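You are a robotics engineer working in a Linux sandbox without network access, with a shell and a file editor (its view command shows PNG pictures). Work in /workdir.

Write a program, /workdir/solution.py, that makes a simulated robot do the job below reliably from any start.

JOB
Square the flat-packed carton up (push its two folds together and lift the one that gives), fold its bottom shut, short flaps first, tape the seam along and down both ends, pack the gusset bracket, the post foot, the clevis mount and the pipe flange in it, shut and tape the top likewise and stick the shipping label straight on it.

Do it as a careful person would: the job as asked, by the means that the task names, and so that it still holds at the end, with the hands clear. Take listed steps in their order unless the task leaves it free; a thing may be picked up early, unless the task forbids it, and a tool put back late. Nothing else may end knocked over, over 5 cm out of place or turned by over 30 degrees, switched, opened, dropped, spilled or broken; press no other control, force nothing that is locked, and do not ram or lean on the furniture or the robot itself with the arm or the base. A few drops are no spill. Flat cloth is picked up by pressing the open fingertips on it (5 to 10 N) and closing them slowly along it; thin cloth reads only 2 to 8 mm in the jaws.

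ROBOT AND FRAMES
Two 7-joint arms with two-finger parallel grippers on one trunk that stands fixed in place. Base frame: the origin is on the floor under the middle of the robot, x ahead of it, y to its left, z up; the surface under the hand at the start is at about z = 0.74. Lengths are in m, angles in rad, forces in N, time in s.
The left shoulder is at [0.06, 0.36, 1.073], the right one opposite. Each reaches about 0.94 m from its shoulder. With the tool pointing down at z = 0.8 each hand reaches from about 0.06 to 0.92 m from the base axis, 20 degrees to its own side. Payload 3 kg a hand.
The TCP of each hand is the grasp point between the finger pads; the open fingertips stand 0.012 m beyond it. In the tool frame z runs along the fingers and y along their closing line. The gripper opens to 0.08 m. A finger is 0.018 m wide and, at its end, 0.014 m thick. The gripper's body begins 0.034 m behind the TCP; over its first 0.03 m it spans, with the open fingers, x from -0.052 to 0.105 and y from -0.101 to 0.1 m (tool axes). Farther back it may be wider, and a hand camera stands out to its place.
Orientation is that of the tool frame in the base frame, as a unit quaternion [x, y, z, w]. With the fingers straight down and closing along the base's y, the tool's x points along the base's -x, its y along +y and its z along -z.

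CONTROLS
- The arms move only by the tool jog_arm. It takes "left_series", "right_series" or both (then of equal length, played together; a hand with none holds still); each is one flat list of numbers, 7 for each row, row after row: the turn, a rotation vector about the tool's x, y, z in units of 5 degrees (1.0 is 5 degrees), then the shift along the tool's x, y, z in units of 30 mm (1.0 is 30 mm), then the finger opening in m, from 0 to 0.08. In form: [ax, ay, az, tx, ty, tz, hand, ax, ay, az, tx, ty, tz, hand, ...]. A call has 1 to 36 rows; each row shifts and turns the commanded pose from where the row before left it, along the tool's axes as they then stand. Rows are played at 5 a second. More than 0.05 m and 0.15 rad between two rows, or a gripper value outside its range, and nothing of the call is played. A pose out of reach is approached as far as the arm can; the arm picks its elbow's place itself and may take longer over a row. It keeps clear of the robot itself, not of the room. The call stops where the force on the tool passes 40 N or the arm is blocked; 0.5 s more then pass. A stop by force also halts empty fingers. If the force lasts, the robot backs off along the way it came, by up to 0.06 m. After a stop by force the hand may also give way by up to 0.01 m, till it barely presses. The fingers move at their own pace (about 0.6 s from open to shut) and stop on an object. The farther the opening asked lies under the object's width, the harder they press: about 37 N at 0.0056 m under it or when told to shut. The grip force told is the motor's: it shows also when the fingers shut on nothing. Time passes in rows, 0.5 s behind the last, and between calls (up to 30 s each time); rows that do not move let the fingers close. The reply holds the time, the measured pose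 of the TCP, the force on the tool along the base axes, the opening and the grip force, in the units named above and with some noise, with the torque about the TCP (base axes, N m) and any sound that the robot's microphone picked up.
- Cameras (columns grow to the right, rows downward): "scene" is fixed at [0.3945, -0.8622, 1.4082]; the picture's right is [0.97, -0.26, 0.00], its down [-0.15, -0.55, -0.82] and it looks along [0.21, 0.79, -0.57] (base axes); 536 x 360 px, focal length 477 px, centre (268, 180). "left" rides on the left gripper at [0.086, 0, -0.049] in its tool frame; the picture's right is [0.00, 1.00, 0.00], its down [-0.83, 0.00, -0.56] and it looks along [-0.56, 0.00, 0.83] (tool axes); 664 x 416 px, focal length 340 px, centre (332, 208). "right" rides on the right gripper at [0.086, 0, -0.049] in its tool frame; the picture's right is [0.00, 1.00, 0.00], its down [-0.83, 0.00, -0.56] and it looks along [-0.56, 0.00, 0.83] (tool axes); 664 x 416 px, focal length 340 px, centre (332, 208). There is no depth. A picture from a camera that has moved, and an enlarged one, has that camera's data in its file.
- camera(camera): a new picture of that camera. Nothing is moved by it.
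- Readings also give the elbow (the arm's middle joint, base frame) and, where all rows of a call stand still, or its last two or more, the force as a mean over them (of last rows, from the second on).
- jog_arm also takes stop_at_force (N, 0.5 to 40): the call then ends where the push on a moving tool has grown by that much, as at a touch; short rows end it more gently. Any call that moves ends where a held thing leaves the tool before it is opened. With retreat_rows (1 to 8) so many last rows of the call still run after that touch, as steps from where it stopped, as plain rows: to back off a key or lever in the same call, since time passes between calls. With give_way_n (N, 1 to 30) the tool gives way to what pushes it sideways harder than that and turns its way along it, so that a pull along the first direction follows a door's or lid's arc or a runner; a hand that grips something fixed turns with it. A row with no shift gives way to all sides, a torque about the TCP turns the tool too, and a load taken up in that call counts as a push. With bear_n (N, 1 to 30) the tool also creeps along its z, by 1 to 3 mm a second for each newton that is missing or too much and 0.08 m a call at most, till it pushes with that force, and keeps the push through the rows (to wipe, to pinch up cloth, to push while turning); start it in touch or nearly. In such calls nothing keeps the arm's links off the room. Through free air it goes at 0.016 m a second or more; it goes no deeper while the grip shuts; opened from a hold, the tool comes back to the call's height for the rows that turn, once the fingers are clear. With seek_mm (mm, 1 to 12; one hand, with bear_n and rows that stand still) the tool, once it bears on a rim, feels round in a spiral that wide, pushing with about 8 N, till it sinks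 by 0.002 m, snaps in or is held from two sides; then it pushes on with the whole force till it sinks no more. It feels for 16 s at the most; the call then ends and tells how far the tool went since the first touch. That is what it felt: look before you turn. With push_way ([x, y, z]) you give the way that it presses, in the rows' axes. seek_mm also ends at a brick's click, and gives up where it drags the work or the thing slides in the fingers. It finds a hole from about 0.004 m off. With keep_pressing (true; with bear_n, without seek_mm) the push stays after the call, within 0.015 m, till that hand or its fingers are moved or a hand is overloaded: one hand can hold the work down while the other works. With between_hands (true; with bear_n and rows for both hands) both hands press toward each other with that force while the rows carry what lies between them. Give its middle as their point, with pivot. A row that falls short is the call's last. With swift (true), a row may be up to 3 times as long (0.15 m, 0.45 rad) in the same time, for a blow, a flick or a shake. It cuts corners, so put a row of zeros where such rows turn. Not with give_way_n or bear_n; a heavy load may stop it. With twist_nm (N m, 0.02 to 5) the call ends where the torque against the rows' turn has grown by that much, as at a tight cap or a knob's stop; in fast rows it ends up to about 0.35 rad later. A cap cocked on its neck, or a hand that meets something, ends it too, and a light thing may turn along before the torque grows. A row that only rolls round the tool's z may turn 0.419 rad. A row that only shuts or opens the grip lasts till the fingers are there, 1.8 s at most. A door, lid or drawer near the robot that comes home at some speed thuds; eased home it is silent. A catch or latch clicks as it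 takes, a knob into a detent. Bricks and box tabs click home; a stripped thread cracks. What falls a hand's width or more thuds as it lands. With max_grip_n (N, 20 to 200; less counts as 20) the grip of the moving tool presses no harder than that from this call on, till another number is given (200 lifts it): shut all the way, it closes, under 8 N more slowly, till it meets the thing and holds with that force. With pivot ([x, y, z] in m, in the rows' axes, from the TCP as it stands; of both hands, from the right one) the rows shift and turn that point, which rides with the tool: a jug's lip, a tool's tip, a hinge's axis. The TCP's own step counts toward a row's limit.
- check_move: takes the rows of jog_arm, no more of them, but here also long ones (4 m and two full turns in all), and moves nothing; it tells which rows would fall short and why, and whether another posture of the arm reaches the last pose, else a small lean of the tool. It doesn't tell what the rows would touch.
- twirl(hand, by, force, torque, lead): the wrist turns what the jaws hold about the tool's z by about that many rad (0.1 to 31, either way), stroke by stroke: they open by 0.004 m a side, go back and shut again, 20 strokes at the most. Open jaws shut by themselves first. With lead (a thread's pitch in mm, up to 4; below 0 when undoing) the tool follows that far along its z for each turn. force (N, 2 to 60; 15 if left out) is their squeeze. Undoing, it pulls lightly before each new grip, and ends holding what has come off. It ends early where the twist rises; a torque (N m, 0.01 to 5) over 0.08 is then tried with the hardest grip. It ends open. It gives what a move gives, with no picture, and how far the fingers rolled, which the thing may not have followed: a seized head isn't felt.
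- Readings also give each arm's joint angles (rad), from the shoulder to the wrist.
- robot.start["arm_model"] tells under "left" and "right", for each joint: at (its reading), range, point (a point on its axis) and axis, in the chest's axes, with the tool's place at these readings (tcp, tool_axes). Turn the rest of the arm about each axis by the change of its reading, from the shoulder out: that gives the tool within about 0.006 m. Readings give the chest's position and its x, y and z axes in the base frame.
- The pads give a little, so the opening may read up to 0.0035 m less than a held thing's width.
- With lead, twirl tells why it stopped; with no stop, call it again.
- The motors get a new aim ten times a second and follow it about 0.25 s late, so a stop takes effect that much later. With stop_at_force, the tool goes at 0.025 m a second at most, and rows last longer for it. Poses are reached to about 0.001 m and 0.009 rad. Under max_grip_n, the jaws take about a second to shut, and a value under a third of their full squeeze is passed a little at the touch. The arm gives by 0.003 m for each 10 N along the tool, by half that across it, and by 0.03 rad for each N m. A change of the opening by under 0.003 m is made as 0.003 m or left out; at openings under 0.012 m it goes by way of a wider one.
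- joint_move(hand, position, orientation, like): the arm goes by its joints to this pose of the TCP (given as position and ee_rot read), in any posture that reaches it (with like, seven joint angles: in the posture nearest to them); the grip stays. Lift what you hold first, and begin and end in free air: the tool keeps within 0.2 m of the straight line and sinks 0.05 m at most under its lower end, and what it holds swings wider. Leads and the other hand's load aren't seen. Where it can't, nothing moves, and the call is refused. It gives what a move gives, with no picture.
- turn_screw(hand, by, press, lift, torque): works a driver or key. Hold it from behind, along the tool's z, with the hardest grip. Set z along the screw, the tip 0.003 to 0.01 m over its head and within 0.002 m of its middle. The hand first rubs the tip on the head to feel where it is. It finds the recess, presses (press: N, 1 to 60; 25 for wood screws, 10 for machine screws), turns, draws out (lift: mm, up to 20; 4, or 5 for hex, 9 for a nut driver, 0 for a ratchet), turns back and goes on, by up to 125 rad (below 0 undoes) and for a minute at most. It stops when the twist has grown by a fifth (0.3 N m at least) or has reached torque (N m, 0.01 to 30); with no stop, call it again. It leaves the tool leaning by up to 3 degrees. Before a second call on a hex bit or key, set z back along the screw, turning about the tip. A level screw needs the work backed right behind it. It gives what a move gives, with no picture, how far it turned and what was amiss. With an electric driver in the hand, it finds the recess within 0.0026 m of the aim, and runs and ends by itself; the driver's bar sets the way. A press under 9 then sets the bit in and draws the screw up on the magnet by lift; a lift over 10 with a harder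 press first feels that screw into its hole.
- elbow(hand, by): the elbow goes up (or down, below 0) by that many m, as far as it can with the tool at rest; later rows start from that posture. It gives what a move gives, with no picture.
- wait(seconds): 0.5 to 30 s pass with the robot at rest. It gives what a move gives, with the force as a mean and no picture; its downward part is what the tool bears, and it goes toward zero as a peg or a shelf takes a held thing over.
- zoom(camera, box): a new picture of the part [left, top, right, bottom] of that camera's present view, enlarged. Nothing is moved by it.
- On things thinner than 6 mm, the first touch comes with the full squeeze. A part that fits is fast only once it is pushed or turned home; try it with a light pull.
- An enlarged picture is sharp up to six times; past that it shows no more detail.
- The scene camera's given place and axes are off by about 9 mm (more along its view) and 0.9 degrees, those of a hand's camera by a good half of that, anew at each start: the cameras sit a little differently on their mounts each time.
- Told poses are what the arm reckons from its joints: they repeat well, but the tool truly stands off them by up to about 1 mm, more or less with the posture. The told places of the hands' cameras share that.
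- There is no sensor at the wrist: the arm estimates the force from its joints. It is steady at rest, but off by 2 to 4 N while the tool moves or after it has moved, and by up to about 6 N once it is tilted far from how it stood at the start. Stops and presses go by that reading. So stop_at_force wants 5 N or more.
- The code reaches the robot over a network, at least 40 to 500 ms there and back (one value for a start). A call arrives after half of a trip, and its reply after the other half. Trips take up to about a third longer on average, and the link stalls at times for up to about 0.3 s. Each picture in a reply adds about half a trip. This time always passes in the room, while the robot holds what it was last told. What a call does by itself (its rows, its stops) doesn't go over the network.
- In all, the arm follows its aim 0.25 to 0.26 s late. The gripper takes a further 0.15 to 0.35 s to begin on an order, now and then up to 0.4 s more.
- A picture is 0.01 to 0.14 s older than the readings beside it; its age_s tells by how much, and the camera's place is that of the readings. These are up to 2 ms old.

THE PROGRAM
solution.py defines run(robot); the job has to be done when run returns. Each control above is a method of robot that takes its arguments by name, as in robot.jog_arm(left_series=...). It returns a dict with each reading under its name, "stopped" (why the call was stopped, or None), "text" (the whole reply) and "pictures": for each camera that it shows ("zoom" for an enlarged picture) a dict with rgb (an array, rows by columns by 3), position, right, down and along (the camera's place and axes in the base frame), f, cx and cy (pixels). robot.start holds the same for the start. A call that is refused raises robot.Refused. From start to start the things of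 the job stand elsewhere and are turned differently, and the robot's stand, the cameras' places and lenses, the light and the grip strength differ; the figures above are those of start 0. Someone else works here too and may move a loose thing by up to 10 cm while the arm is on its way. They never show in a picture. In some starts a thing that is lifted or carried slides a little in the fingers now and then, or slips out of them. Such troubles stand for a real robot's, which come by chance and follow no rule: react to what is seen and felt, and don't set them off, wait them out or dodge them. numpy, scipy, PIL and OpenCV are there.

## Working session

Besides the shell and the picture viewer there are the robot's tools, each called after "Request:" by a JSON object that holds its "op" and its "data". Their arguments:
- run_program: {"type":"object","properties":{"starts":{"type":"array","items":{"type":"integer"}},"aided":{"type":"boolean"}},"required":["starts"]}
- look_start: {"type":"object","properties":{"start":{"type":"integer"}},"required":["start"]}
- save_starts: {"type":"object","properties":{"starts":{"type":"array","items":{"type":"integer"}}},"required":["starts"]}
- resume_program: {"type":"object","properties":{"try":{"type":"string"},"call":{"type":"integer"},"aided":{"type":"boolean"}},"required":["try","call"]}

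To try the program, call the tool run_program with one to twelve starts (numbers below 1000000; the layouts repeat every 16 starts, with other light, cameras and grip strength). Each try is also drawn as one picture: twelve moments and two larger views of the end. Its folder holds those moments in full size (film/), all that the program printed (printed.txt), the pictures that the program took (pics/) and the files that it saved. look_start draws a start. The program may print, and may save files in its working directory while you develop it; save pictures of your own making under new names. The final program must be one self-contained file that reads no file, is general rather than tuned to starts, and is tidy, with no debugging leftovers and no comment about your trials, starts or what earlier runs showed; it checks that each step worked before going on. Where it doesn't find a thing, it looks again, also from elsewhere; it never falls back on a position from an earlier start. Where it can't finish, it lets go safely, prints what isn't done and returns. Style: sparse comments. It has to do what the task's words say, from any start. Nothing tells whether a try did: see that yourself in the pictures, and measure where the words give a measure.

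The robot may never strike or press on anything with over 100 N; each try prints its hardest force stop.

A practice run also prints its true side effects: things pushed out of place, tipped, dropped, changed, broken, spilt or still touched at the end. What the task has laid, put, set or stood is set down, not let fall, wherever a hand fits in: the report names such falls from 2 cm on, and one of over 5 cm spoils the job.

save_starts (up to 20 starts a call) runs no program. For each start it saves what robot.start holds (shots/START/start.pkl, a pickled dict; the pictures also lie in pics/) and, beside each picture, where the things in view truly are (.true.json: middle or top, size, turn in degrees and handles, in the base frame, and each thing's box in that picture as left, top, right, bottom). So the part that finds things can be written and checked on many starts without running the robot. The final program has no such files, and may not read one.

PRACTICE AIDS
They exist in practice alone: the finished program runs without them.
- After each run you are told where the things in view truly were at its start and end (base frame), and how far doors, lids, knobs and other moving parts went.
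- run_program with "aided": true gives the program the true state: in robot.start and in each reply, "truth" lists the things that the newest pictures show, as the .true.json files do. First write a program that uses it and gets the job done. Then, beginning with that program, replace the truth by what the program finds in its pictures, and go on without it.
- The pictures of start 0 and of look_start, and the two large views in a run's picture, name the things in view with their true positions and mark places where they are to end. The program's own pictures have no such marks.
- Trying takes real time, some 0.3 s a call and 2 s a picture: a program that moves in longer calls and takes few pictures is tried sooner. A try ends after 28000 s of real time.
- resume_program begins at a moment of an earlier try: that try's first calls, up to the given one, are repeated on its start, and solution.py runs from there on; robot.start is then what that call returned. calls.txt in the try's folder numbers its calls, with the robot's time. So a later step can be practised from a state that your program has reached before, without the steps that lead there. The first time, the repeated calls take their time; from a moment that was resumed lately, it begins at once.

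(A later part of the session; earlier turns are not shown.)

```bash
cd /workdir; ls; wc -l lib*.py tmp/e*.py
```

```text
chk.py
kin.py
last.sh
lib0.py
lib1.py
lib2.py
lib3.py
m.py
pics
runs
shots
solution.py
start0
tmp
vt.py
   63 lib0.py
  137 lib1.py
   76 lib2.py
  161 lib3.py
   19 tmp/e1.py
   17 tmp/e10.py
   17 tmp/e11.py
   20 tmp/e12.py
   19 tmp/e13.py
   12 tmp/e14.py
   15 tmp/e15.py
   13 tmp/e16.py
   16 tmp/e17.py
   15 tmp/e18.py
    6 tmp/e19.py
   27 tmp/e2.py
   14 tmp/e20.py
   21 tmp/e21.py
   26 tmp/e3.py
    9 tmp/e4.py
   22 tmp/e5.py
   14 tmp/e6.py
   27 tmp/e7.py
   18 tmp/e8.py
   21 tmp/e9.py
  805 total
```

```bash
cd /workdir; cat lib1.py lib2.py
```

```text
import re, numpy as np, cv2
from scipy.spatial.transform import Rotation as Rot
X,Y,Z=np.eye(3)
MODEL={'left': {'at': [0.20228, 0.09913, 0.11921, 2.15112, -0.01536, 0.89239, 0.33022], 'range': [[-2.86234, 2.86234], [-1.72788, 1.72788], [-2.86234, 2.86234], [0.10472, 3.03687], [-2.86234, 2.86234], [-0.57596, 3.12414], [-3.64774, 2.07694]], 'point': [[0.06, 0.36, 0.0], [0.06, 0.36, 0.0], [0.0906, 0.3537, 0.3145], [0.1685, 0.3277, 0.3063], [0.5006, 0.2151, 0.1295], [0.5006, 0.2151, 0.1295], [0.5839, 0.1865, 0.0225]], 'axis': [[0.0, 0.0, -1.0], [0.201, 0.9796, 0.0], [-0.0969, 0.0199, -0.9951], [0.3155, 0.9488, -0.0118], [-0.7364, 0.2526, 0.6277], [0.3246, 0.9458, 0.0001], [0.0001, -0.0002, 1.0]], 'slides': [False, False, False, False, False, False, False], 'tcp': [0.5838, 0.1866, -0.0775], 'tool_axes': [[-1.0, 0.0004, 0.0001], [0.0004, 1.0, 0.0002], [-0.0001, 0.0002, -1.0]]}, 'right': {'at': [0.10943, 0.20665, 0.03421, 2.05635, -0.00855, 0.87877, 0.1487], 'range': [[-2.86234, 2.86234], [-1.72788, 1.72788], [-2.86234, 2.86234], [0.10472, 3.03687], [-2.86234, 2.86234], [-0.57596, 3.12414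], [-3.64774, 2.07694]], 'point': [[0.06, -0.36, 0.0], [0.06, -0.36, 0.0], [0.1244, -0.3529, 0.3093], [0.2044, -0.3413, 0.2924], [0.5489, -0.2904, 0.1108], [0.5489, -0.2904, 0.1108], [0.6359, -0.2773, 0.0038]], 'axis': [[0.0, 0.0, 1.0], [-0.1093, 0.994, 0.0], [0.2039, 0.0224, 0.9787], [-0.1426, 0.9898, 0.007], [0.7614, 0.1142, -0.6382], [-0.1479, 0.989, 0.0005], [-0.0002, 0.0005, -1.0]], 'slides': [False, False, False, False, False, False, False], 'tcp': [0.6359, -0.2772, -0.0962], 'tool_axes': [[-1.0, 0.0003, 0.0002], [0.0003, 1.0, 0.0005], [-0.0002, 0.0005, -1.0]]}}
HANDS=('left','right')
def vec(*a): return np.array(a,float)
def unit(v):
    v=np.asarray(v,float); return v/np.linalg.norm(v)
def frame(z,y):
    z=unit(z); y=unit(np.asarray(y,float)-z*np.dot(y,z)); return np.column_stack([np.cross(y,z),y,z])
def rot(ax,deg): return Rot.from_rotvec(unit(ax)*np.radians(deg)).as_matrix()
DOWN=frame(-Z,Y)
def yawed(deg): return rot(Z,deg)@DOWN
def sin(d): return np.sin(np.radians(d))
def cos(d): return np.cos(np.radians(d))
class Arm:
    def __init__(s,model,base):
        s.at=np.array(model['at']); s.lim=np.array(model['range']); s.pt=np.array(model['point'])+base
        s.ax=np.array([unit(a) for a in model['axis']]); s.tcp=np.array(model['tcp'])+base
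        s.R=Rot.from_matrix(np.array(model['tool_axes']).T).as_matrix()
    def fk(s,q):
        R=np.eye(3); t=np.zeros(3); P=[]; A=[]
        for p,a,r in zip(s.pt,s.ax,Rot.from_rotvec(s.ax*(q-s.at)[:,None]).as_matrix()):
            P.append(R@p+t); A.append(R@a); t=t+R@(p-r@p); R=R@r
        return R@s.tcp+t,R@s.R,np.array(P),np.array(A)
    def ik(s,p,Q,swing,q=None,n=60):
        """swing: degrees the elbow leans to the right of the upright"""
        if q is None:
            best=[s.ik(p,Q,swing,np.array([0,.5,0,2,0,1.2,w]),n) for w in (0,-2.4,1.4)]
            return min(best,key=lambda r:max(r[1],.002)+1e-4*abs(r[0][6]+.785)+1e-4*abs(r[0][4]))
        q=q.copy()
        for i in range(n):
            x,R,P,A=s.fk(q); w=unit(P[5]-P[0]); side=unit(np.cross(w,Z)); nrm=side*cos(swing)-np.cross(side,w)*sin(swing)
            J=np.vstack([np.cross(A,x-P).T,.3*A.T,.3*np.r_[np.cross(A[:3],P[3]-P[:3])@nrm,0,0,0,0]])
            e=np.r_[p-x,.3*Rot.from_matrix(Q@R.T).as_rotvec(),-.3*(P[3]-P[0])@nrm]
            d=np.linalg.solve(J.T@J+3e-4*np.eye(7),J.T@e); q=np.clip(q+d*min(1,.25/(np.abs(d).max()+1e-9)),s.lim[:,0],s.lim[:,1])
            if np.abs(e).max()<3e-4: break
        return q,np.linalg.norm(e[:6])
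class Abort(Exception): pass
class Bot:
    def __init__(s,r):
        s.r=r; s.last=r.start
        s.grip={h:float(np.clip(r.start[h+'_opening'],0,.08)) for h in HANDS}
        s.cmd={h:s.pose(h) for h in HANDS}
        m=r.start.get('arm_model') or MODEL
        s.arm={h:Arm(m[h],vec(0,0,1.073)) for h in HANDS}
    def move(s,h,p,R,swing=0):
        q,e=s.arm[h].ik(np.array(p,float),R,swing)
        if e>.003: print('ik',h,e,q.round(2))
        s.last=s.r.joint_move(hand=h,position=[float(v) for v in p],orientation=[float(v) for v in Rot.from_matrix(R).as_quat()],like=[float(v) for v in q]); s.note()
        if s.last['stopped']: s.sync(h); s.show('ABORT'); s.q(); raise Abort()
        s.cmd[h]=(np.array(p,float),R)
    def q(s): print('   q',*[np.round(s.last[h+'_joint angles'],2) for h in HANDS],*[np.round(s.last[h+'_elbow'],2) for h in HANDS])
    def pose(s,h):
        return np.array(s.last[h+'_position']),Rot.from_quat(s.last[h+'_ee_rot']).as_matrix()
    def force(s,h): return np.array(s.last[h+'_force'])
    def sync(s,*hs):
        for h in hs: s.cmd[h]=s.pose(h)
    def rows(s,h,path):
        p,R=s.cmd[h]; out=[]
        for q,Q,g in path:
            out+= list(Rot.from_matrix(R.T@Q).as_rotvec()/np.radians(5))+list(R.T@(q-p)/.03)+[g]
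            p,R=q,Q
        return [float(x) for x in out]
    def go(s,step=.045,turn=.14,tip={},kw={},**T):
        """T[hand] = waypoint or list of them; waypoint=(point,R[,grip]); tip[hand]=tool point that is meant"""
        T={h:list(t) if isinstance(t,list) else [t] for h,t in T.items()}
        m=max(map(len,T.values())); paths={h:[] for h in T}; off={h:np.array(tip.get(h,(0,0,0)),float) for h in T}
        cur={h:(s.cmd[h][0]+s.cmd[h][1]@off[h],s.cmd[h][1],s.grip[h]) for h in T}
        for i in range(m):
            n=1; nxt={}
            for h in T:
                w=T[h][min(i,len(T[h])-1)]; p,R,g=cur[h]
                q=p if w[0] is None else np.array(w[0],float); Q=R if len(w)<2 or w[1] is None else w[1]
                nxt[h]=(q,Q,w[2] if len(w)>2 else g); a=Rot.from_matrix(R.T@Q).magnitude(); d=np.linalg.norm(q-p)
                n=max(n,int(np.ceil(max(d/step,a/turn,(d+a*np.linalg.norm(off[h]))/.048)-1e-9)))
            for h in T:
                p,R,_=cur[h]; q,Q,g=nxt[h]; rv=Rot.from_matrix(R.T@Q).as_rotvec()
                for k in range(1,n+1):
                    M=R@Rot.from_rotvec(rv*k/n).as_matrix(); paths[h].append((p+(q-p)*k/n-M@off[h],M,g))
            cur=nxt
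        return s.play(paths,**kw)
    def play(s,paths,**kw):
        n=len(next(iter(paths.values()))); i=0; tries=0
        while i<n:
            part={h:paths[h][i:i+36] for h in paths}
            s.last=s.r.jog_arm(**{h+'_series':s.rows(h,part[h]) for h in paths},**kw)
            s.note()
            for h in paths: s.grip[h]=part[h][-1][2]
            if 'out of reach' in s.last['text']: s.last['stopped']=s.last['stopped'] or 'reach'
            if s.last['stopped']:
                s.sync(*paths)
                if 'was blocked' in s.last['text'] and tries<3:
                    tries+=1; s.show('blocked'); s.q(); row=int(re.search(r'in row (\d+)',s.last['text'])[1])
                    i+=min(range(row),key=lambda j:sum(np.linalg.norm(part[h][j][0]-s.cmd[h][0]) for h in paths)); continue
                if 'stop_at_force' not in kw: s.show('ABORT'); s.q(); raise Abort()
                break
            for h in paths: s.cmd[h]=part[h][-1][:2]
            i+=36
        return s.last
    def note(s):
        for l in s.last['text'].split('\n'):
            if not l.startswith(('left_','right_','time','chest')) and 'joints allow' not in l and 'stops so far' not in l: print('   >',l[:170])
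    def show(s,tag=''):
        L=s.last
        print(tag,'t%.0f'%L['time'],*[f"{h[0]}:{(np.array(L[h+'_position'])*1000).round().astype(int)} e{((s.pose(h)[0]-s.cmd[h][0])*1000).round().astype(int)} F{np.round(L[h+'_force']).astype(int)}" for h in HANDS],ang(L))
    def pic(s,cam):
        r=s.r.camera(camera=cam); s.last=dict(s.last,truth=r.get('truth',[])); return r['pictures'][cam]
def cam_pose(eye,target,right):
    a=unit(np.array(target)-np.array(eye)); r=unit(np.array(right,float)-a*np.dot(a,right)); d=np.cross(a,r)
    C=np.column_stack([r,d,a]); Ct=np.column_stack([[0,1,0],unit([-.8275,0,-.5614]),unit([-.5614,0,.8275])])
    R=C@Ct.T
    return np.array(eye)-R@np.array([.086,0,-.049]),R
def proj(pic,P):
    d=np.asarray(P,float)-pic['position']; z=d@pic['along']
    return np.stack([pic['cx']+pic['f']*(d@pic['right'])/z,pic['cy']+pic['f']*(d@pic['down'])/z],-1)
def zoom_at(robot,cam,pic,P,size):
    u,v=proj(pic,P); z=(np.array(P)-pic['position'])@pic['along']; h=size*pic['f']/z/2; H,W=pic['rgb'].shape[:2]; w=h*W/H
    return robot.zoom(camera=cam,box=[int(max(0,u-w)),int(max(0,v-h)),int(min(W,u+w)),int(min(H,v+h))])
def T(reply):
    return {t['name'].replace('flat-packed carton','C').strip():t for t in reply.get('truth',[])}
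def ang(reply):
    t=T(reply); s=''
    if 'C' in t: s+=f"C{t['C']['centre']} y{t['C']['yaw']:.0f} t{t['C']['tilt']} "
    for n in sorted(t):
        if 'now' in t[n] and (abs(t[n]['now'])>1): s+=''.join(w[0] if w not in('bottom',) else 'B' for w in n.split()[1:3])+f":{t[n]['now']:.0f} "
    return s
ROL=np.array([-.22,-.038,0])
def use(phi,az=90):
    z=vec(cos(az),sin(az),0); x=cos(phi)*Z+sin(phi)*np.cross(Z,z)
    return frame(z,np.cross(z,x))
def variant(robot):
    F=[1.0385,.7396,.9068,1.0209,1.2576,.8749,.6964,2.1471]
    return int(np.argmin(np.abs(np.array(F)-float(np.sum(robot.start['pictures']['scene']['position'])))))
def run(robot):
    try: main(robot)
    except Abort: pass
A,B=.21,.15
TOP=.74
def look(b,*cams):
    t={}
    for c in cams:
        b.pic(c); t.update(T(b.last))
    return t
def brief(t):
    s=''
    if 'C' in t: s+=f"C{t['C']['centre']} y{t['C']['yaw']:.0f} t{t['C']['tilt']} "
    for n in sorted(t):
        if 'now' in t[n]: s+=''.join(w[0] if w not in('bottom',) else 'B' for w in n.split()[1:3])+f":{t[n]['now']:.0f} "
    return s
def open_up(b,O,psi,O2,psi2):
    tip={'left':(-.009,0,.012),'right':(.009,0,.012)}; D=yawed(-90)
    def at(th,O,psi,sq=.012,up=0):
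        M=rot(Z,psi); t=max(11,min(th-42,33)); z=max(.744,.7415+.018*sin(t)); o=vec(O[0],O[1],up)
        return (o+M@vec(0,-sq/2,z),M@rot(X,-t)@D,.05),(o+M@vec(0,-.359+sq/2+B*(1-cos(th)),.7493+B*sin(th)),M@rot(X,18)@D,.05)
    def run(K,**k):
        P=[at(*a) for a in K]; b.go(left=[p[0] for p in P],right=[p[1] for p in P],tip=tip,**k)
    run([(0,O,psi,-.016,.15),(0,O,psi,-.016,.02)])
    run([(0,O,psi,-.016,0)],step=.008)
    run([(0,O,psi)],step=.005)
    run([(t,O,psi,.012,max(0,t-32)*.0004) for t in range(4,49,4)],step=.012); b.show('open')
    O=np.array(O);O2=np.array(O2)
    run([(48,O+(O2-O)*k,psi+(psi2-psi)*k,.012,.0064) for k in np.linspace(0,1,13)[1:]],step=.02); b.show('turned')
    run([(t,O2,psi2,.012,.003) for t in list(range(52,85,4))+list(range(78,35,-6))+[32]],step=.012); b.show('back')
    M=rot(Z,psi2); l=b.cmd['left'][0]; r=b.cmd['right'][0]
    b.go(left=[(l+M@vec(0,.02,.01),None),(l+M@vec(0,.04,.15),M@D),((.45,.2,1.05),DOWN,.08)],right=[(r+M@vec(0,-.02,.01),None),(r+vec(0,0,.12),M@D),((.55,-.42,1.05),DOWN,.08)])
def stand(b,centre,e2,C,th):
    """centre: middle of the upper bottom flap, e2: tube axis"""
    az=np.degrees(np.arctan2(e2[1],e2[0])); e1=np.cross(e2,Z)
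    R=rot(Z,az-90)@rot(X,62)@DOWN; off=-.04
    p=centre-e2*.0175+e1*off+Z*.012
    b.go(right=[(p-e2*.08+Z*.12,R,.07),(p-e2*.06+Z*.005,R)]); b.show('pre')
    b.go(right=(p-Z*.005,R),step=.02); b.go(right=[(p,R,.035),(p,R,0),(p,R,0)]); b.show('pinch'); print(b.last['right_opening'])
    q=vec(C[0]+B*cos(th)/2+off,C[1]+B*sin(th)/2,TOP+.25-.018)
    b.go(right=[(p+Z*.08,R),(p+Z*.17,rot(Z,az-90)@rot(X,35)@DOWN),(q+Z*.04,DOWN)],step=.025,turn=.1); b.show('hang'); b.pic('scene')
    b.go(right=(q-Z*.015,DOWN),step=.006,kw=dict(stop_at_force=6)); b.show('down')
    b.go(right=[(None,None,.05)]*3); b.go(right=[(b.cmd['right'][0]+Z*.08,None,.08)])

SIDE={'left':1,'right':-1}
def state(t):
    """centre, heading, corner angle of the standing carton, from truth"""
    f=t['C']; psi=f['yaw']
    th=[t[n]['now'] if 'back' not in n else 180-t[n]['now'] for n in t if n.endswith('wall')][0]
    return vec(*f['centre'][:2],0)+rot(Z,psi)@vec(B*cos(th)/2,B*sin(th)/2+.0018,0),psi,th
def flap_pose(h,C,psi,th,t,hz,r=.058,dx=.02,inward=0,back=0,g=0):
    s=SIDE[h]; M=rot(Z,psi)
    p=C+M@vec(s*(B*cos(th)/2+dx),s*(B*sin(th)/2+.0018+(r+back)*sin(t)-inward),hz+(r+back)*cos(t))
    return p,M@rot(X,-s*t)@DOWN,g
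def both(b,K,f=flap_pose,step=.02,turn=.1,tip={},kw={}):
    return b.go(step=step,turn=turn,tip=tip,kw=kw,**{h:[f(h,**k) for k in K] for h in HANDS})
def short_pose(h,C,psi,hz,s,z,side=.015,t=12):
    k=SIDE[h]; M=rot(Z,psi); R=rot(X,-k*t)@yawed(90*k)
    return C+M@(vec(-k*(A/2+.054-s),k*side,hz-.0035+z+.002)-R[:,2]*.012),M@R,.08
def fold_short(b,C,psi,hz,deep=.03):
    k=dict(C=C,psi=psi,hz=hz)
    both(b,[dict(k,s=-.02,z=.11)],short_pose,step=.04,turn=.14); b.show('over')
    both(b,[dict(k,s=s,z=z) for s,z in((-.015,.055),(.02,.05),(.042,.035),(.042,0),(.042,-deep),(.042,-deep),(.042,-deep))],short_pose,step=.012); b.show('short')
    both(b,[dict(k,s=.042,z=.03),dict(k,s=.03,z=.11)],short_pose,step=.02); b.show('up')
def long_pose(h,C,psi,hz,a,r,gap=0,t=45,dx=0,g=.05):
    k=SIDE[h]; M=rot(Z,psi); R=rot(X,-k*t)@yawed(-90*k)
    u=vec(0,-k*sin(a),cos(a)); n=vec(0,k*cos(a),sin(a))
    e=vec(dx,k*(B/2+.0018),hz)+u*r+n*(.0018+gap+.009*abs(R[:,0]@n))
    return C+M@(e-R[:,2]*.012),M@R,g
def fold_long(b,C,psi,hz):
    k=dict(C=C,psi=psi,hz=hz)
    both(b,[dict(k,a=-30,r=.15,t=20),dict(k,a=-45,r=.11,gap=.015),dict(k,a=-45,r=.062,gap=.012)],long_pose,step=.03,turn=.14); b.show('under')
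    both(b,[dict(k,a=a,r=.062-max(0,a)/90*.015) for a in range(-40,91,10)]+[dict(k,a=90,r=.047)]*3,long_pose,step=.012); b.show('long')
    both(b,[dict(k,a=a,r=.047) for a in range(80,29,-10)]+[dict(k,a=20,r=.06,gap=.03),dict(k,a=0,r=.12,gap=.06,t=20)],long_pose,step=.02); b.show('off')
PAD=(0,0,.003)
def end_pose(h,C,psi,hz,a,r,gap=0,t=18,g=.06):
    M=rot(Z,psi+(0 if h=='left' else 180)); u=vec(sin(a),0,cos(a)); n=vec(-cos(a),0,sin(a))
    return C+M@(vec(-A/2-.0018,0,hz-.0035)+u*r+n*(.012+gap)),M@rot(Y,-t if h=='left' else -t*.5)@DOWN,g
TIPS={'left':PAD,'right':PAD}
```

```bash
cd /workdir; cat lib3.py
```

```text
HALF={0:A/2+.0018,180:A/2+.0018,90:B/2+.0018,-90:B/2+.0018}
class Box:
    def __init__(s,C,psi,hz): s.C=np.array(C,float); s.psi=psi; s.hz=hz
    def at(s,a,b,z=0): return s.C+rot(Z,s.psi)@vec(a,b,s.hz+z)
    def tips(s,side,a,r,gap=0,t=20,g=.06,along=0,face=1):
        M=rot(Z,s.psi+side+180); u=vec(sin(a),0,cos(a)); n=vec(-cos(a),0,sin(a))
        return s.C+M@(vec(-HALF[side],along,s.hz-(.0035 if side%180==0 else 0))+u*r+face*n*(.012+gap)),M@rot(Y,-t)@DOWN,g
def pads(b,step=.012,**k): return b.go(step=step,tip=TIPS,**k)
def place(b,**P):
    b.go(**{h:(vec(*b.cmd[h][0][:2],max(b.cmd[h][0][2],1.07)),None) for h in P})
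    for h in P:
        p,R,g=P[h]; b.move(h,vec(p[0],p[1],max(p[2],1.07)),R,30 if h=='right' else 0)
def stand(b,centre,e2,C,psi,th):
    az=np.degrees(np.arctan2(e2[1],e2[0])); e1=np.cross(e2,Z)
    R=rot(Z,az-90)@rot(X,62)@DOWN; off=-.04
    p=centre-e2*.0175+e1*off+Z*.012
    b.go(right=[(p-e2*.08+Z*.12,R,.07),(p-e2*.06+Z*.005,R)])
    b.go(right=(p-Z*.005,R),step=.02); b.go(right=[(p,R,.035),(p,R,0),(p,R,0)]); b.show('pinch'); print(b.last['right_opening'])
    q=C+rot(Z,psi)@vec(B*cos(th)/2+off,B*sin(th)/2,TOP+.25-.018); D=yawed(psi)
    b.go(right=[(p+Z*.08,R),(p+Z*.17,rot(Z,az-90)@rot(X,35)@DOWN),(q+Z*.04,D)],step=.025,turn=.1)
    b.go(right=(q-Z*.015,D),step=.006,kw=dict(stop_at_force=6)); b.show('down')
    b.go(right=[(None,None,.05)]*3); b.go(right=[(b.cmd['right'][0]+Z*.08,None,.08)])
def nip(h,C,psi,th,t=10,r=.056,g=0,hz=.917):
    k=-SIDE[h]; M=rot(Z,psi+th-90); R=M@rot(Y,k*t)@yawed(90*k)
    return C+rot(Z,psi)@vec(k*A/2,0,hz-.0035)+M@vec(k*(.0018+r*sin(t)),0,r*cos(t)),R,g
def shear(b,C,psi,th,C0,psi0):
    k=dict(C=C,psi=psi,th=th)
    place(b,**{h:nip(h,r=.15,t=0,**k) for h in ('right','left')})
    both(b,[dict(k,t=0,r=.11,g=.05),dict(k,t=0,g=.05)],nip,step=.025); b.show('at')
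    both(b,[dict(k,t=0,g=.02),dict(k,t=0),dict(k,t=0),dict(k)],nip); b.show('pinch'); print(b.last['left_opening'],b.last['right_opening'])
    both(b,[dict(k,C=C+(C0-C)*f,psi=psi+(psi0-psi)*f,th=th+(133-th)*f) for f in np.linspace(0,1,13)],nip); b.show(133); print(b.last['left_moment'],b.last['right_moment'],b.last['left_opening'],b.last['right_opening'])
    k.update(C=C0,psi=psi0)
    both(b,[dict(k,th=a) for a in np.linspace(133,90,7)],nip); b.show(90); k.update(th=90)
    both(b,[dict(k,g=.02),dict(k,g=.04),dict(k,g=.04,r=.13)],nip); b.show('free')
def spread(b,x):
    def P(*K): return {h:[x.tips(s,face=-1,**k) for k in K] for h,s in (('left',90),('right',-90))}
    place(b,**{h:v[0] for h,v in P(dict(a=0,r=.15,gap=.01,t=18)).items()})
    pads(b,.03,**P(dict(a=0,r=.11,gap=.006,t=18),dict(a=0,r=.058,gap=.006,t=18)))
    pads(b,**P(*[dict(a=-a,r=.055,t=15) for a in range(0,111,10)])); b.show('spread')
    pads(b,.02,**P(*[dict(a=-a,r=.055,t=15) for a in (80,50,30)],dict(a=-10,r=.15))); b.show('off')
def short_flaps(b,x):
    def P(*K): return {h:[x.tips(s,t=t,**k) for k in K] for h,s,t in (('left',180,24),('right',0,14))}
    place(b,**{h:v[0] for h,v in P(dict(a=0,r=.15,gap=.01)).items()})
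    pads(b,.03,**P(dict(a=0,r=.11,gap=.015),dict(a=0,r=.06,gap=.015)))
    pads(b,**P(*[dict(a=a,r=.06-a/90*.011) for a in range(0,121,10)])); b.show('short')
    pads(b,.02,**P(*[dict(a=a,r=.047) for a in (90,65,40)],dict(a=10,r=.15))); b.show('off')
def long_flaps(b,x):
    R=yawed(x.psi-90)
    F=lambda a,r=.06,**k:x.tips(-90,a,r,**dict(dict(t=32,along=-.03,g=.05),**k))
    K=lambda a,r=.06,**k:x.tips(90,a,r,**dict(dict(t=28,along=-.0,g=.05),**k))
    place(b,right=F(-25,.2),left=(x.at(0,.048,.15),R,.08))
    pads(b,.03,left=(x.at(0,.048,.065),R,.08),right=[F(-45,.14,gap=.01),F(-60,.11,gap=.015),F(-60,.072,gap=.008)]); b.show('ready')
    pads(b,.008,left=(x.at(0,.048,.0055),R,.08)); b.show('held')
    pads(b,right=[F(a,.068-max(0,a+20)/110*.026) for a in range(-60,61,10)]); b.show('front')
    pads(b,.02,left=[(x.at(0,.055,.09),R),K(-25,.15)],right=[F(60,.049),F(75,.045),F(92,.042)]); b.show('front')
    pads(b,.03,left=[K(-45,.14,gap=.01),K(-60,.11,gap=.015),K(-60,.072,gap=.008)]); b.show('ready')
    pads(b,left=[K(a,.068-max(0,a+20)/110*.026) for a in range(-60,91,10)]); b.show('back')
    pads(b,.02,left=[K(a,.045) for a in (70,50,25)]+[K(0,.15)],right=[F(a,.045) for a in (70,50,25)]+[F(0,.15)]); b.show('off')
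def hold(b,x,e=-.07):
    R=rot(Z,x.psi)@rot(Y,-20)@DOWN
    place(b,left=(x.at(e-.03,0,.15),R,.08))
    pads(b,.03,left=(x.at(e,0,.075),R,.08)); pads(b,.008,left=(x.at(e,0,.008),R,.08)); b.show('hold')
EDGE={'left':(.009,0,.012),'right':(.009,0,.012)}
def clamp(h,c,psi,pitch,at,rho,gap,g=.06):
    s=SIDE[h]; M=rot(Z,psi)@rot(Y,pitch)
    return c+M@vec(at[0],s*(B/2+.0035+gap),at[1]),M@rot(Y,-rho)@rot(Z,90*s)@rot(Y,70)@DOWN,g*(h=='right')
def quarter(b,c0,psi0,c1,psi1,at,rho,first):
    k=dict(c=c0,psi=psi0,pitch=0,at=at,rho=rho)
    if first:
        P={h:clamp(h,gap=.03,**k) for h in ('right','left')}
        place(b,**P)
    both(b,[dict(k,gap=.02)],clamp,.03,.14,EDGE); b.show('by')
    both(b,[dict(k,gap=.004)],clamp,.006,tip=EDGE); b.show('near')
    both(b,[dict(k,gap=-.003)],clamp,.003,tip=EDGE); b.show('squeeze')
    k['gap']=-.003; up=lambda c:vec(c[0],c[1],TOP+.155)
    both(b,[dict(k,c=up(c0))]+[dict(k,c=up(c0+(c1-c0)*f),psi=psi0+(psi1-psi0)*f,pitch=90*f) for f in np.linspace(0,1,16)[1:]],clamp,.015,tip=EDGE); b.show('turned'); b.pic('scene')
    k.update(psi=psi1,pitch=90)
    both(b,[dict(k,c=c1+.01*Z)],clamp,.015,tip=EDGE); both(b,[dict(k,c=c1-.001*Z)],clamp,.004,tip=EDGE); b.show('down')
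    both(b,[dict(k,c=c1,gap=.004),dict(k,c=c1,gap=.02)],clamp,.005,tip=EDGE); b.show('free'); b.pic('scene')
def flip(b,x,C,psi):
    mid=(x.psi+psi)/2+5
    quarter(b,x.C+(TOP+.089)*Z,x.psi,C+(TOP+.1085)*Z,mid,(0,.037),55,True)
    quarter(b,C+(TOP+.1085)*Z,mid,C+(TOP+.089)*Z,psi,(0,.05),80,False)
    b.go(**{h:(b.cmd[h][0]+vec(0,.02*SIDE[h],.25),None) for h in HANDS})
def spread2(b,x,sides,far=135):
    def P(*K): return {h:[x.tips(s,face=-1,**dict(k,t=k.get('t',15)*(.6 if s==0 else 1))) for k in K] for h,s in zip(HANDS,sides)}
    place(b,**{h:v[0] for h,v in P(dict(a=0,r=.15,gap=.01,t=18)).items()})
    pads(b,.03,**P(dict(a=0,r=.11,gap=.006,t=18),dict(a=0,r=.058,gap=.006,t=18)))
    pads(b,**P(*[dict(a=-a,r=.055,t=15+max(0,a-90)/4) for a in np.linspace(0,far,14)])); b.show('spread')
    pads(b,.02,**P(*[dict(a=-a,r=.055,t=15) for a in (100,80,50,30)],dict(a=-10,r=.15))); b.show('off')
def aside(h,p,mid=-.18,d=.22):
    s=SIDE[h]; return vec(p[0],mid+s*max(s*(p[1]-mid),d),max(p[2],1.07))
def place(b,**P):
    b.go(**{h:[(vec(*b.cmd[h][0][:2],max(b.cmd[h][0][2],1.05)),None),(aside(h,b.cmd[h][0]),None)] for h in P})
    for h in P:
        p,R,g=P[h]; b.move(h,aside(h,p),R,30 if h=='right' else 0)
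    b.go(**{h:(vec(*P[h][0][:2],max(P[h][0][2],1.05)),P[h][1],P[h][2]) for h in P})
def reach(a,t,r):
    d=-a-t
    return max(r,.075-(.012*cos(d)-.0085)/sin(d)) if d>3 else r
def short_flaps(b,x,a0=0):
    def P(*K): return {h:[x.tips(s,k['a'],reach(k['a'],t,k['r'])+k.get('out',0),k.get('gap',0),t=t) for k in K] for h,s,t in (('left',180,24),('right',0,14))}
    place(b,**{h:v[0] for h,v in P(dict(a=a0/3,r=.15,gap=.01)).items()})
    if a0: pads(b,.03,**P(dict(a=a0+10,r=.07,out=.04),dict(a=a0-6,r=.07,out=.02),dict(a=a0-6,r=.07,out=.003)))
    else: pads(b,.03,**P(dict(a=0,r=.11,gap=.015),dict(a=0,r=.06,gap=.015)))
    b.show('under')
    pads(b,**P(*[dict(a=a,r=.06-max(a,0)/90*.011) for a in range(120,a0-6,-10)][::-1])); b.show('short')
    pads(b,.02,**P(*[dict(a=a,r=.047) for a in (90,65,40)],dict(a=10,r=.15))); b.show('off')
def long_flaps(b,x,a0=-54):
    R=yawed(x.psi-90)
    F=lambda a,r=.06,out=0:x.tips(-90,a,reach(a,32,r)+out,t=32,along=-.03,g=.05)
    K=lambda a,r=.06,out=0:x.tips(90,a,reach(a,28,r)+out,t=28,g=.05)
    under=lambda f:[f(a0+10,out=.05),f(a0-6,out=.02),f(a0-6,out=.003)]
    arc=lambda f,end:[f(a,.066-max(0,a+20)/110*.024) for a in range(end,a0-6,-10)][::-1]
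    place(b,right=F(-25,.2),left=(x.at(0,.048,.15),R,.08))
    pads(b,.03,left=(x.at(0,.048,.07),R,.08),right=under(F)); b.show('ready')
    pads(b,.008,left=(x.at(0,.048,.0055),R,.08)); b.show('held')
    pads(b,right=arc(F,60)); b.show('front')
    pads(b,.02,left=[(x.at(0,.055,.09),R),K(-25,.15)],right=[F(60,.049),F(75,.045)]); pads(b,.004,right=F(85,.043)); b.show('front')
    pads(b,.03,left=under(K)); b.show('ready')
    pads(b,left=arc(K,75)); pads(b,.004,left=K(85,.043)); b.show('back')
    pads(b,.02,left=[K(a,.045) for a in (70,50,25)]+[K(0,.15)],right=[F(a,.045) for a in (70,50,25)]+[F(0,.15)]); b.show('off')
def tape(b,x,gun,yaw):
    az=x.psi+90; G=rot(Z,yaw); g=vec(*gun,.769)+G@[-.06,-.017,0]; tip={'right':vec(-.205,-.038,0)}
    b.go(right=(aside('right',b.cmd['right'][0]),None)); b.move('right',g+.3*Z,G@DOWN,10)
    b.go(right=(g+.06*Z,G@DOWN,.05)); b.go(right=(g,G@DOWN),step=.02); b.go(right=[(g,G@DOWN,0.)]*3); print(b.last['right_opening'],b.last['right_finger_force'])
    b.go(right=(g+.3*Z,G@DOWN),step=.03)
    b.go(right=(x.at(.17,0,.07),use(-25,az)),turn=.1,tip=tip); b.show('up'); b.q()
    def mv(*K,step=.004,**k):
        b.go(right=[(x.at(e,0,z),use(phi,az)) for e,z,phi in K],tip=tip,step=step,turn=.07,**k)
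        p,R=b.pose('right'); M=rot(Z,x.psi).T; print(K[-1],'at',((M@(p+R@tip['right']-x.at(0,0)))*1000).round(0),'F',(M@b.force('right')).round(1),'FL',(M@b.force('left')).round(1),b.last['right_opening'])
    mv((.135,-.05,-25),step=.02); mv((.108,-.05,-25),step=.003)
    mv((.108,0,-25)); mv((.106,.006,-15),(.1,.008,0),step=.002); mv((.04,.008,5))
    L=lambda gap:x.tips(90,90,.024,t=40,gap=gap,g=.08)
    pads(b,.03,left=[(x.at(-.08,0,.04),None),(x.at(-.09,.1,.06),None),(x.at(-.05,.12,.06),L(0)[1]),L(.02)]); pads(b,.004,left=L(-.002)); b.show('side')
    mv((-.1,.008,15),step=.006)
    mv((-.112,.011,25),(-.124,.009,40),(-.128,0,55),(-.126,-.012,60),(-.119,-.014,62),(-.113,-.016,64),step=.003); mv((-.113,-.055,64)); b.pic('scene')
    mv((-.115,-.055,56),(-.116,-.055,48),(-.118,-.055,40),step=.003)
    mv((-.15,-.05,40),step=.008); pads(b,.02,left=[L(.1)]); mv((-.19,.06,30),step=.03)
    b.go(left=(aside('left',b.cmd['left'][0]),None))
    b.go(right=(x.at(0,-.25,.1),use(0,az)),tip=tip)
    b.go(right=(g+.3*Z,G@DOWN),turn=.1); b.go(right=(g+.03*Z,None),step=.03); b.go(right=(g-.005*Z,None),step=.005,kw=dict(stop_at_force=6)); b.go(right=[(None,None,.05)]*3); b.go(right=(g+.35*Z,None,.08))
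def upright(t):
    f=t['C']; psi=f['yaw']-180; c=vec(*f['centre'][:2],0)+rot(Z,psi)@vec(-.0034,.0768,0); print(c,psi)
    return Box(c,psi,.843)
def long_flaps(b,x,a0=-54):
    R=yawed(x.psi-90)
    F=lambda a,r=.06,out=0:x.tips(-90,a,reach(a,32,r)+out,t=32,along=-.06,g=.04)
    def K(a,r=.06,out=0,gap=0):
        t=np.interp(a,(0,80),(22,0)); Q=rot(Z,x.psi)@rot(X,-t)@rot(Y,-20)@DOWN
        return x.tips(90,a,reach(a,t,r)+out,gap,along=-.075)[0]-.032*Q[:,1],Q,.05
    under=lambda f:[f(a0+10,out=.05),f(a0-6,out=.02),f(a0-6,out=.003)]
    arc=lambda f,end:[f(a,.066-max(0,a+20)/110*.024) for a in range(end,a0-6,-10)][::-1]
    place(b,right=F(-25,.2),left=(x.at(0,.048,.15),R,.08))
    pads(b,.03,left=(x.at(0,.048,.07),R,.08),right=under(F)); b.show('ready')
    pads(b,.008,left=(x.at(0,.048,.0055),R,.08)); b.show('held')
    pads(b,right=arc(F,60)); b.show('front')
    pads(b,.02,left=[(x.at(0,.055,.09),R),(x.at(-.02,.14,.13),R)],right=[F(60,.049),F(75,.045)]); pads(b,.004,right=F(85,.043)); b.show('front')
    pads(b,.03,left=[K(-30,.17)]+under(K)); b.show('ready')
    pads(b,left=arc(K,75)); pads(b,.004,left=[K(85,.045),K(90,.045,gap=-.004)]); b.show('back')
    pads(b,.02,right=[F(60,.06),F(0,.15)]); b.show('off')
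```

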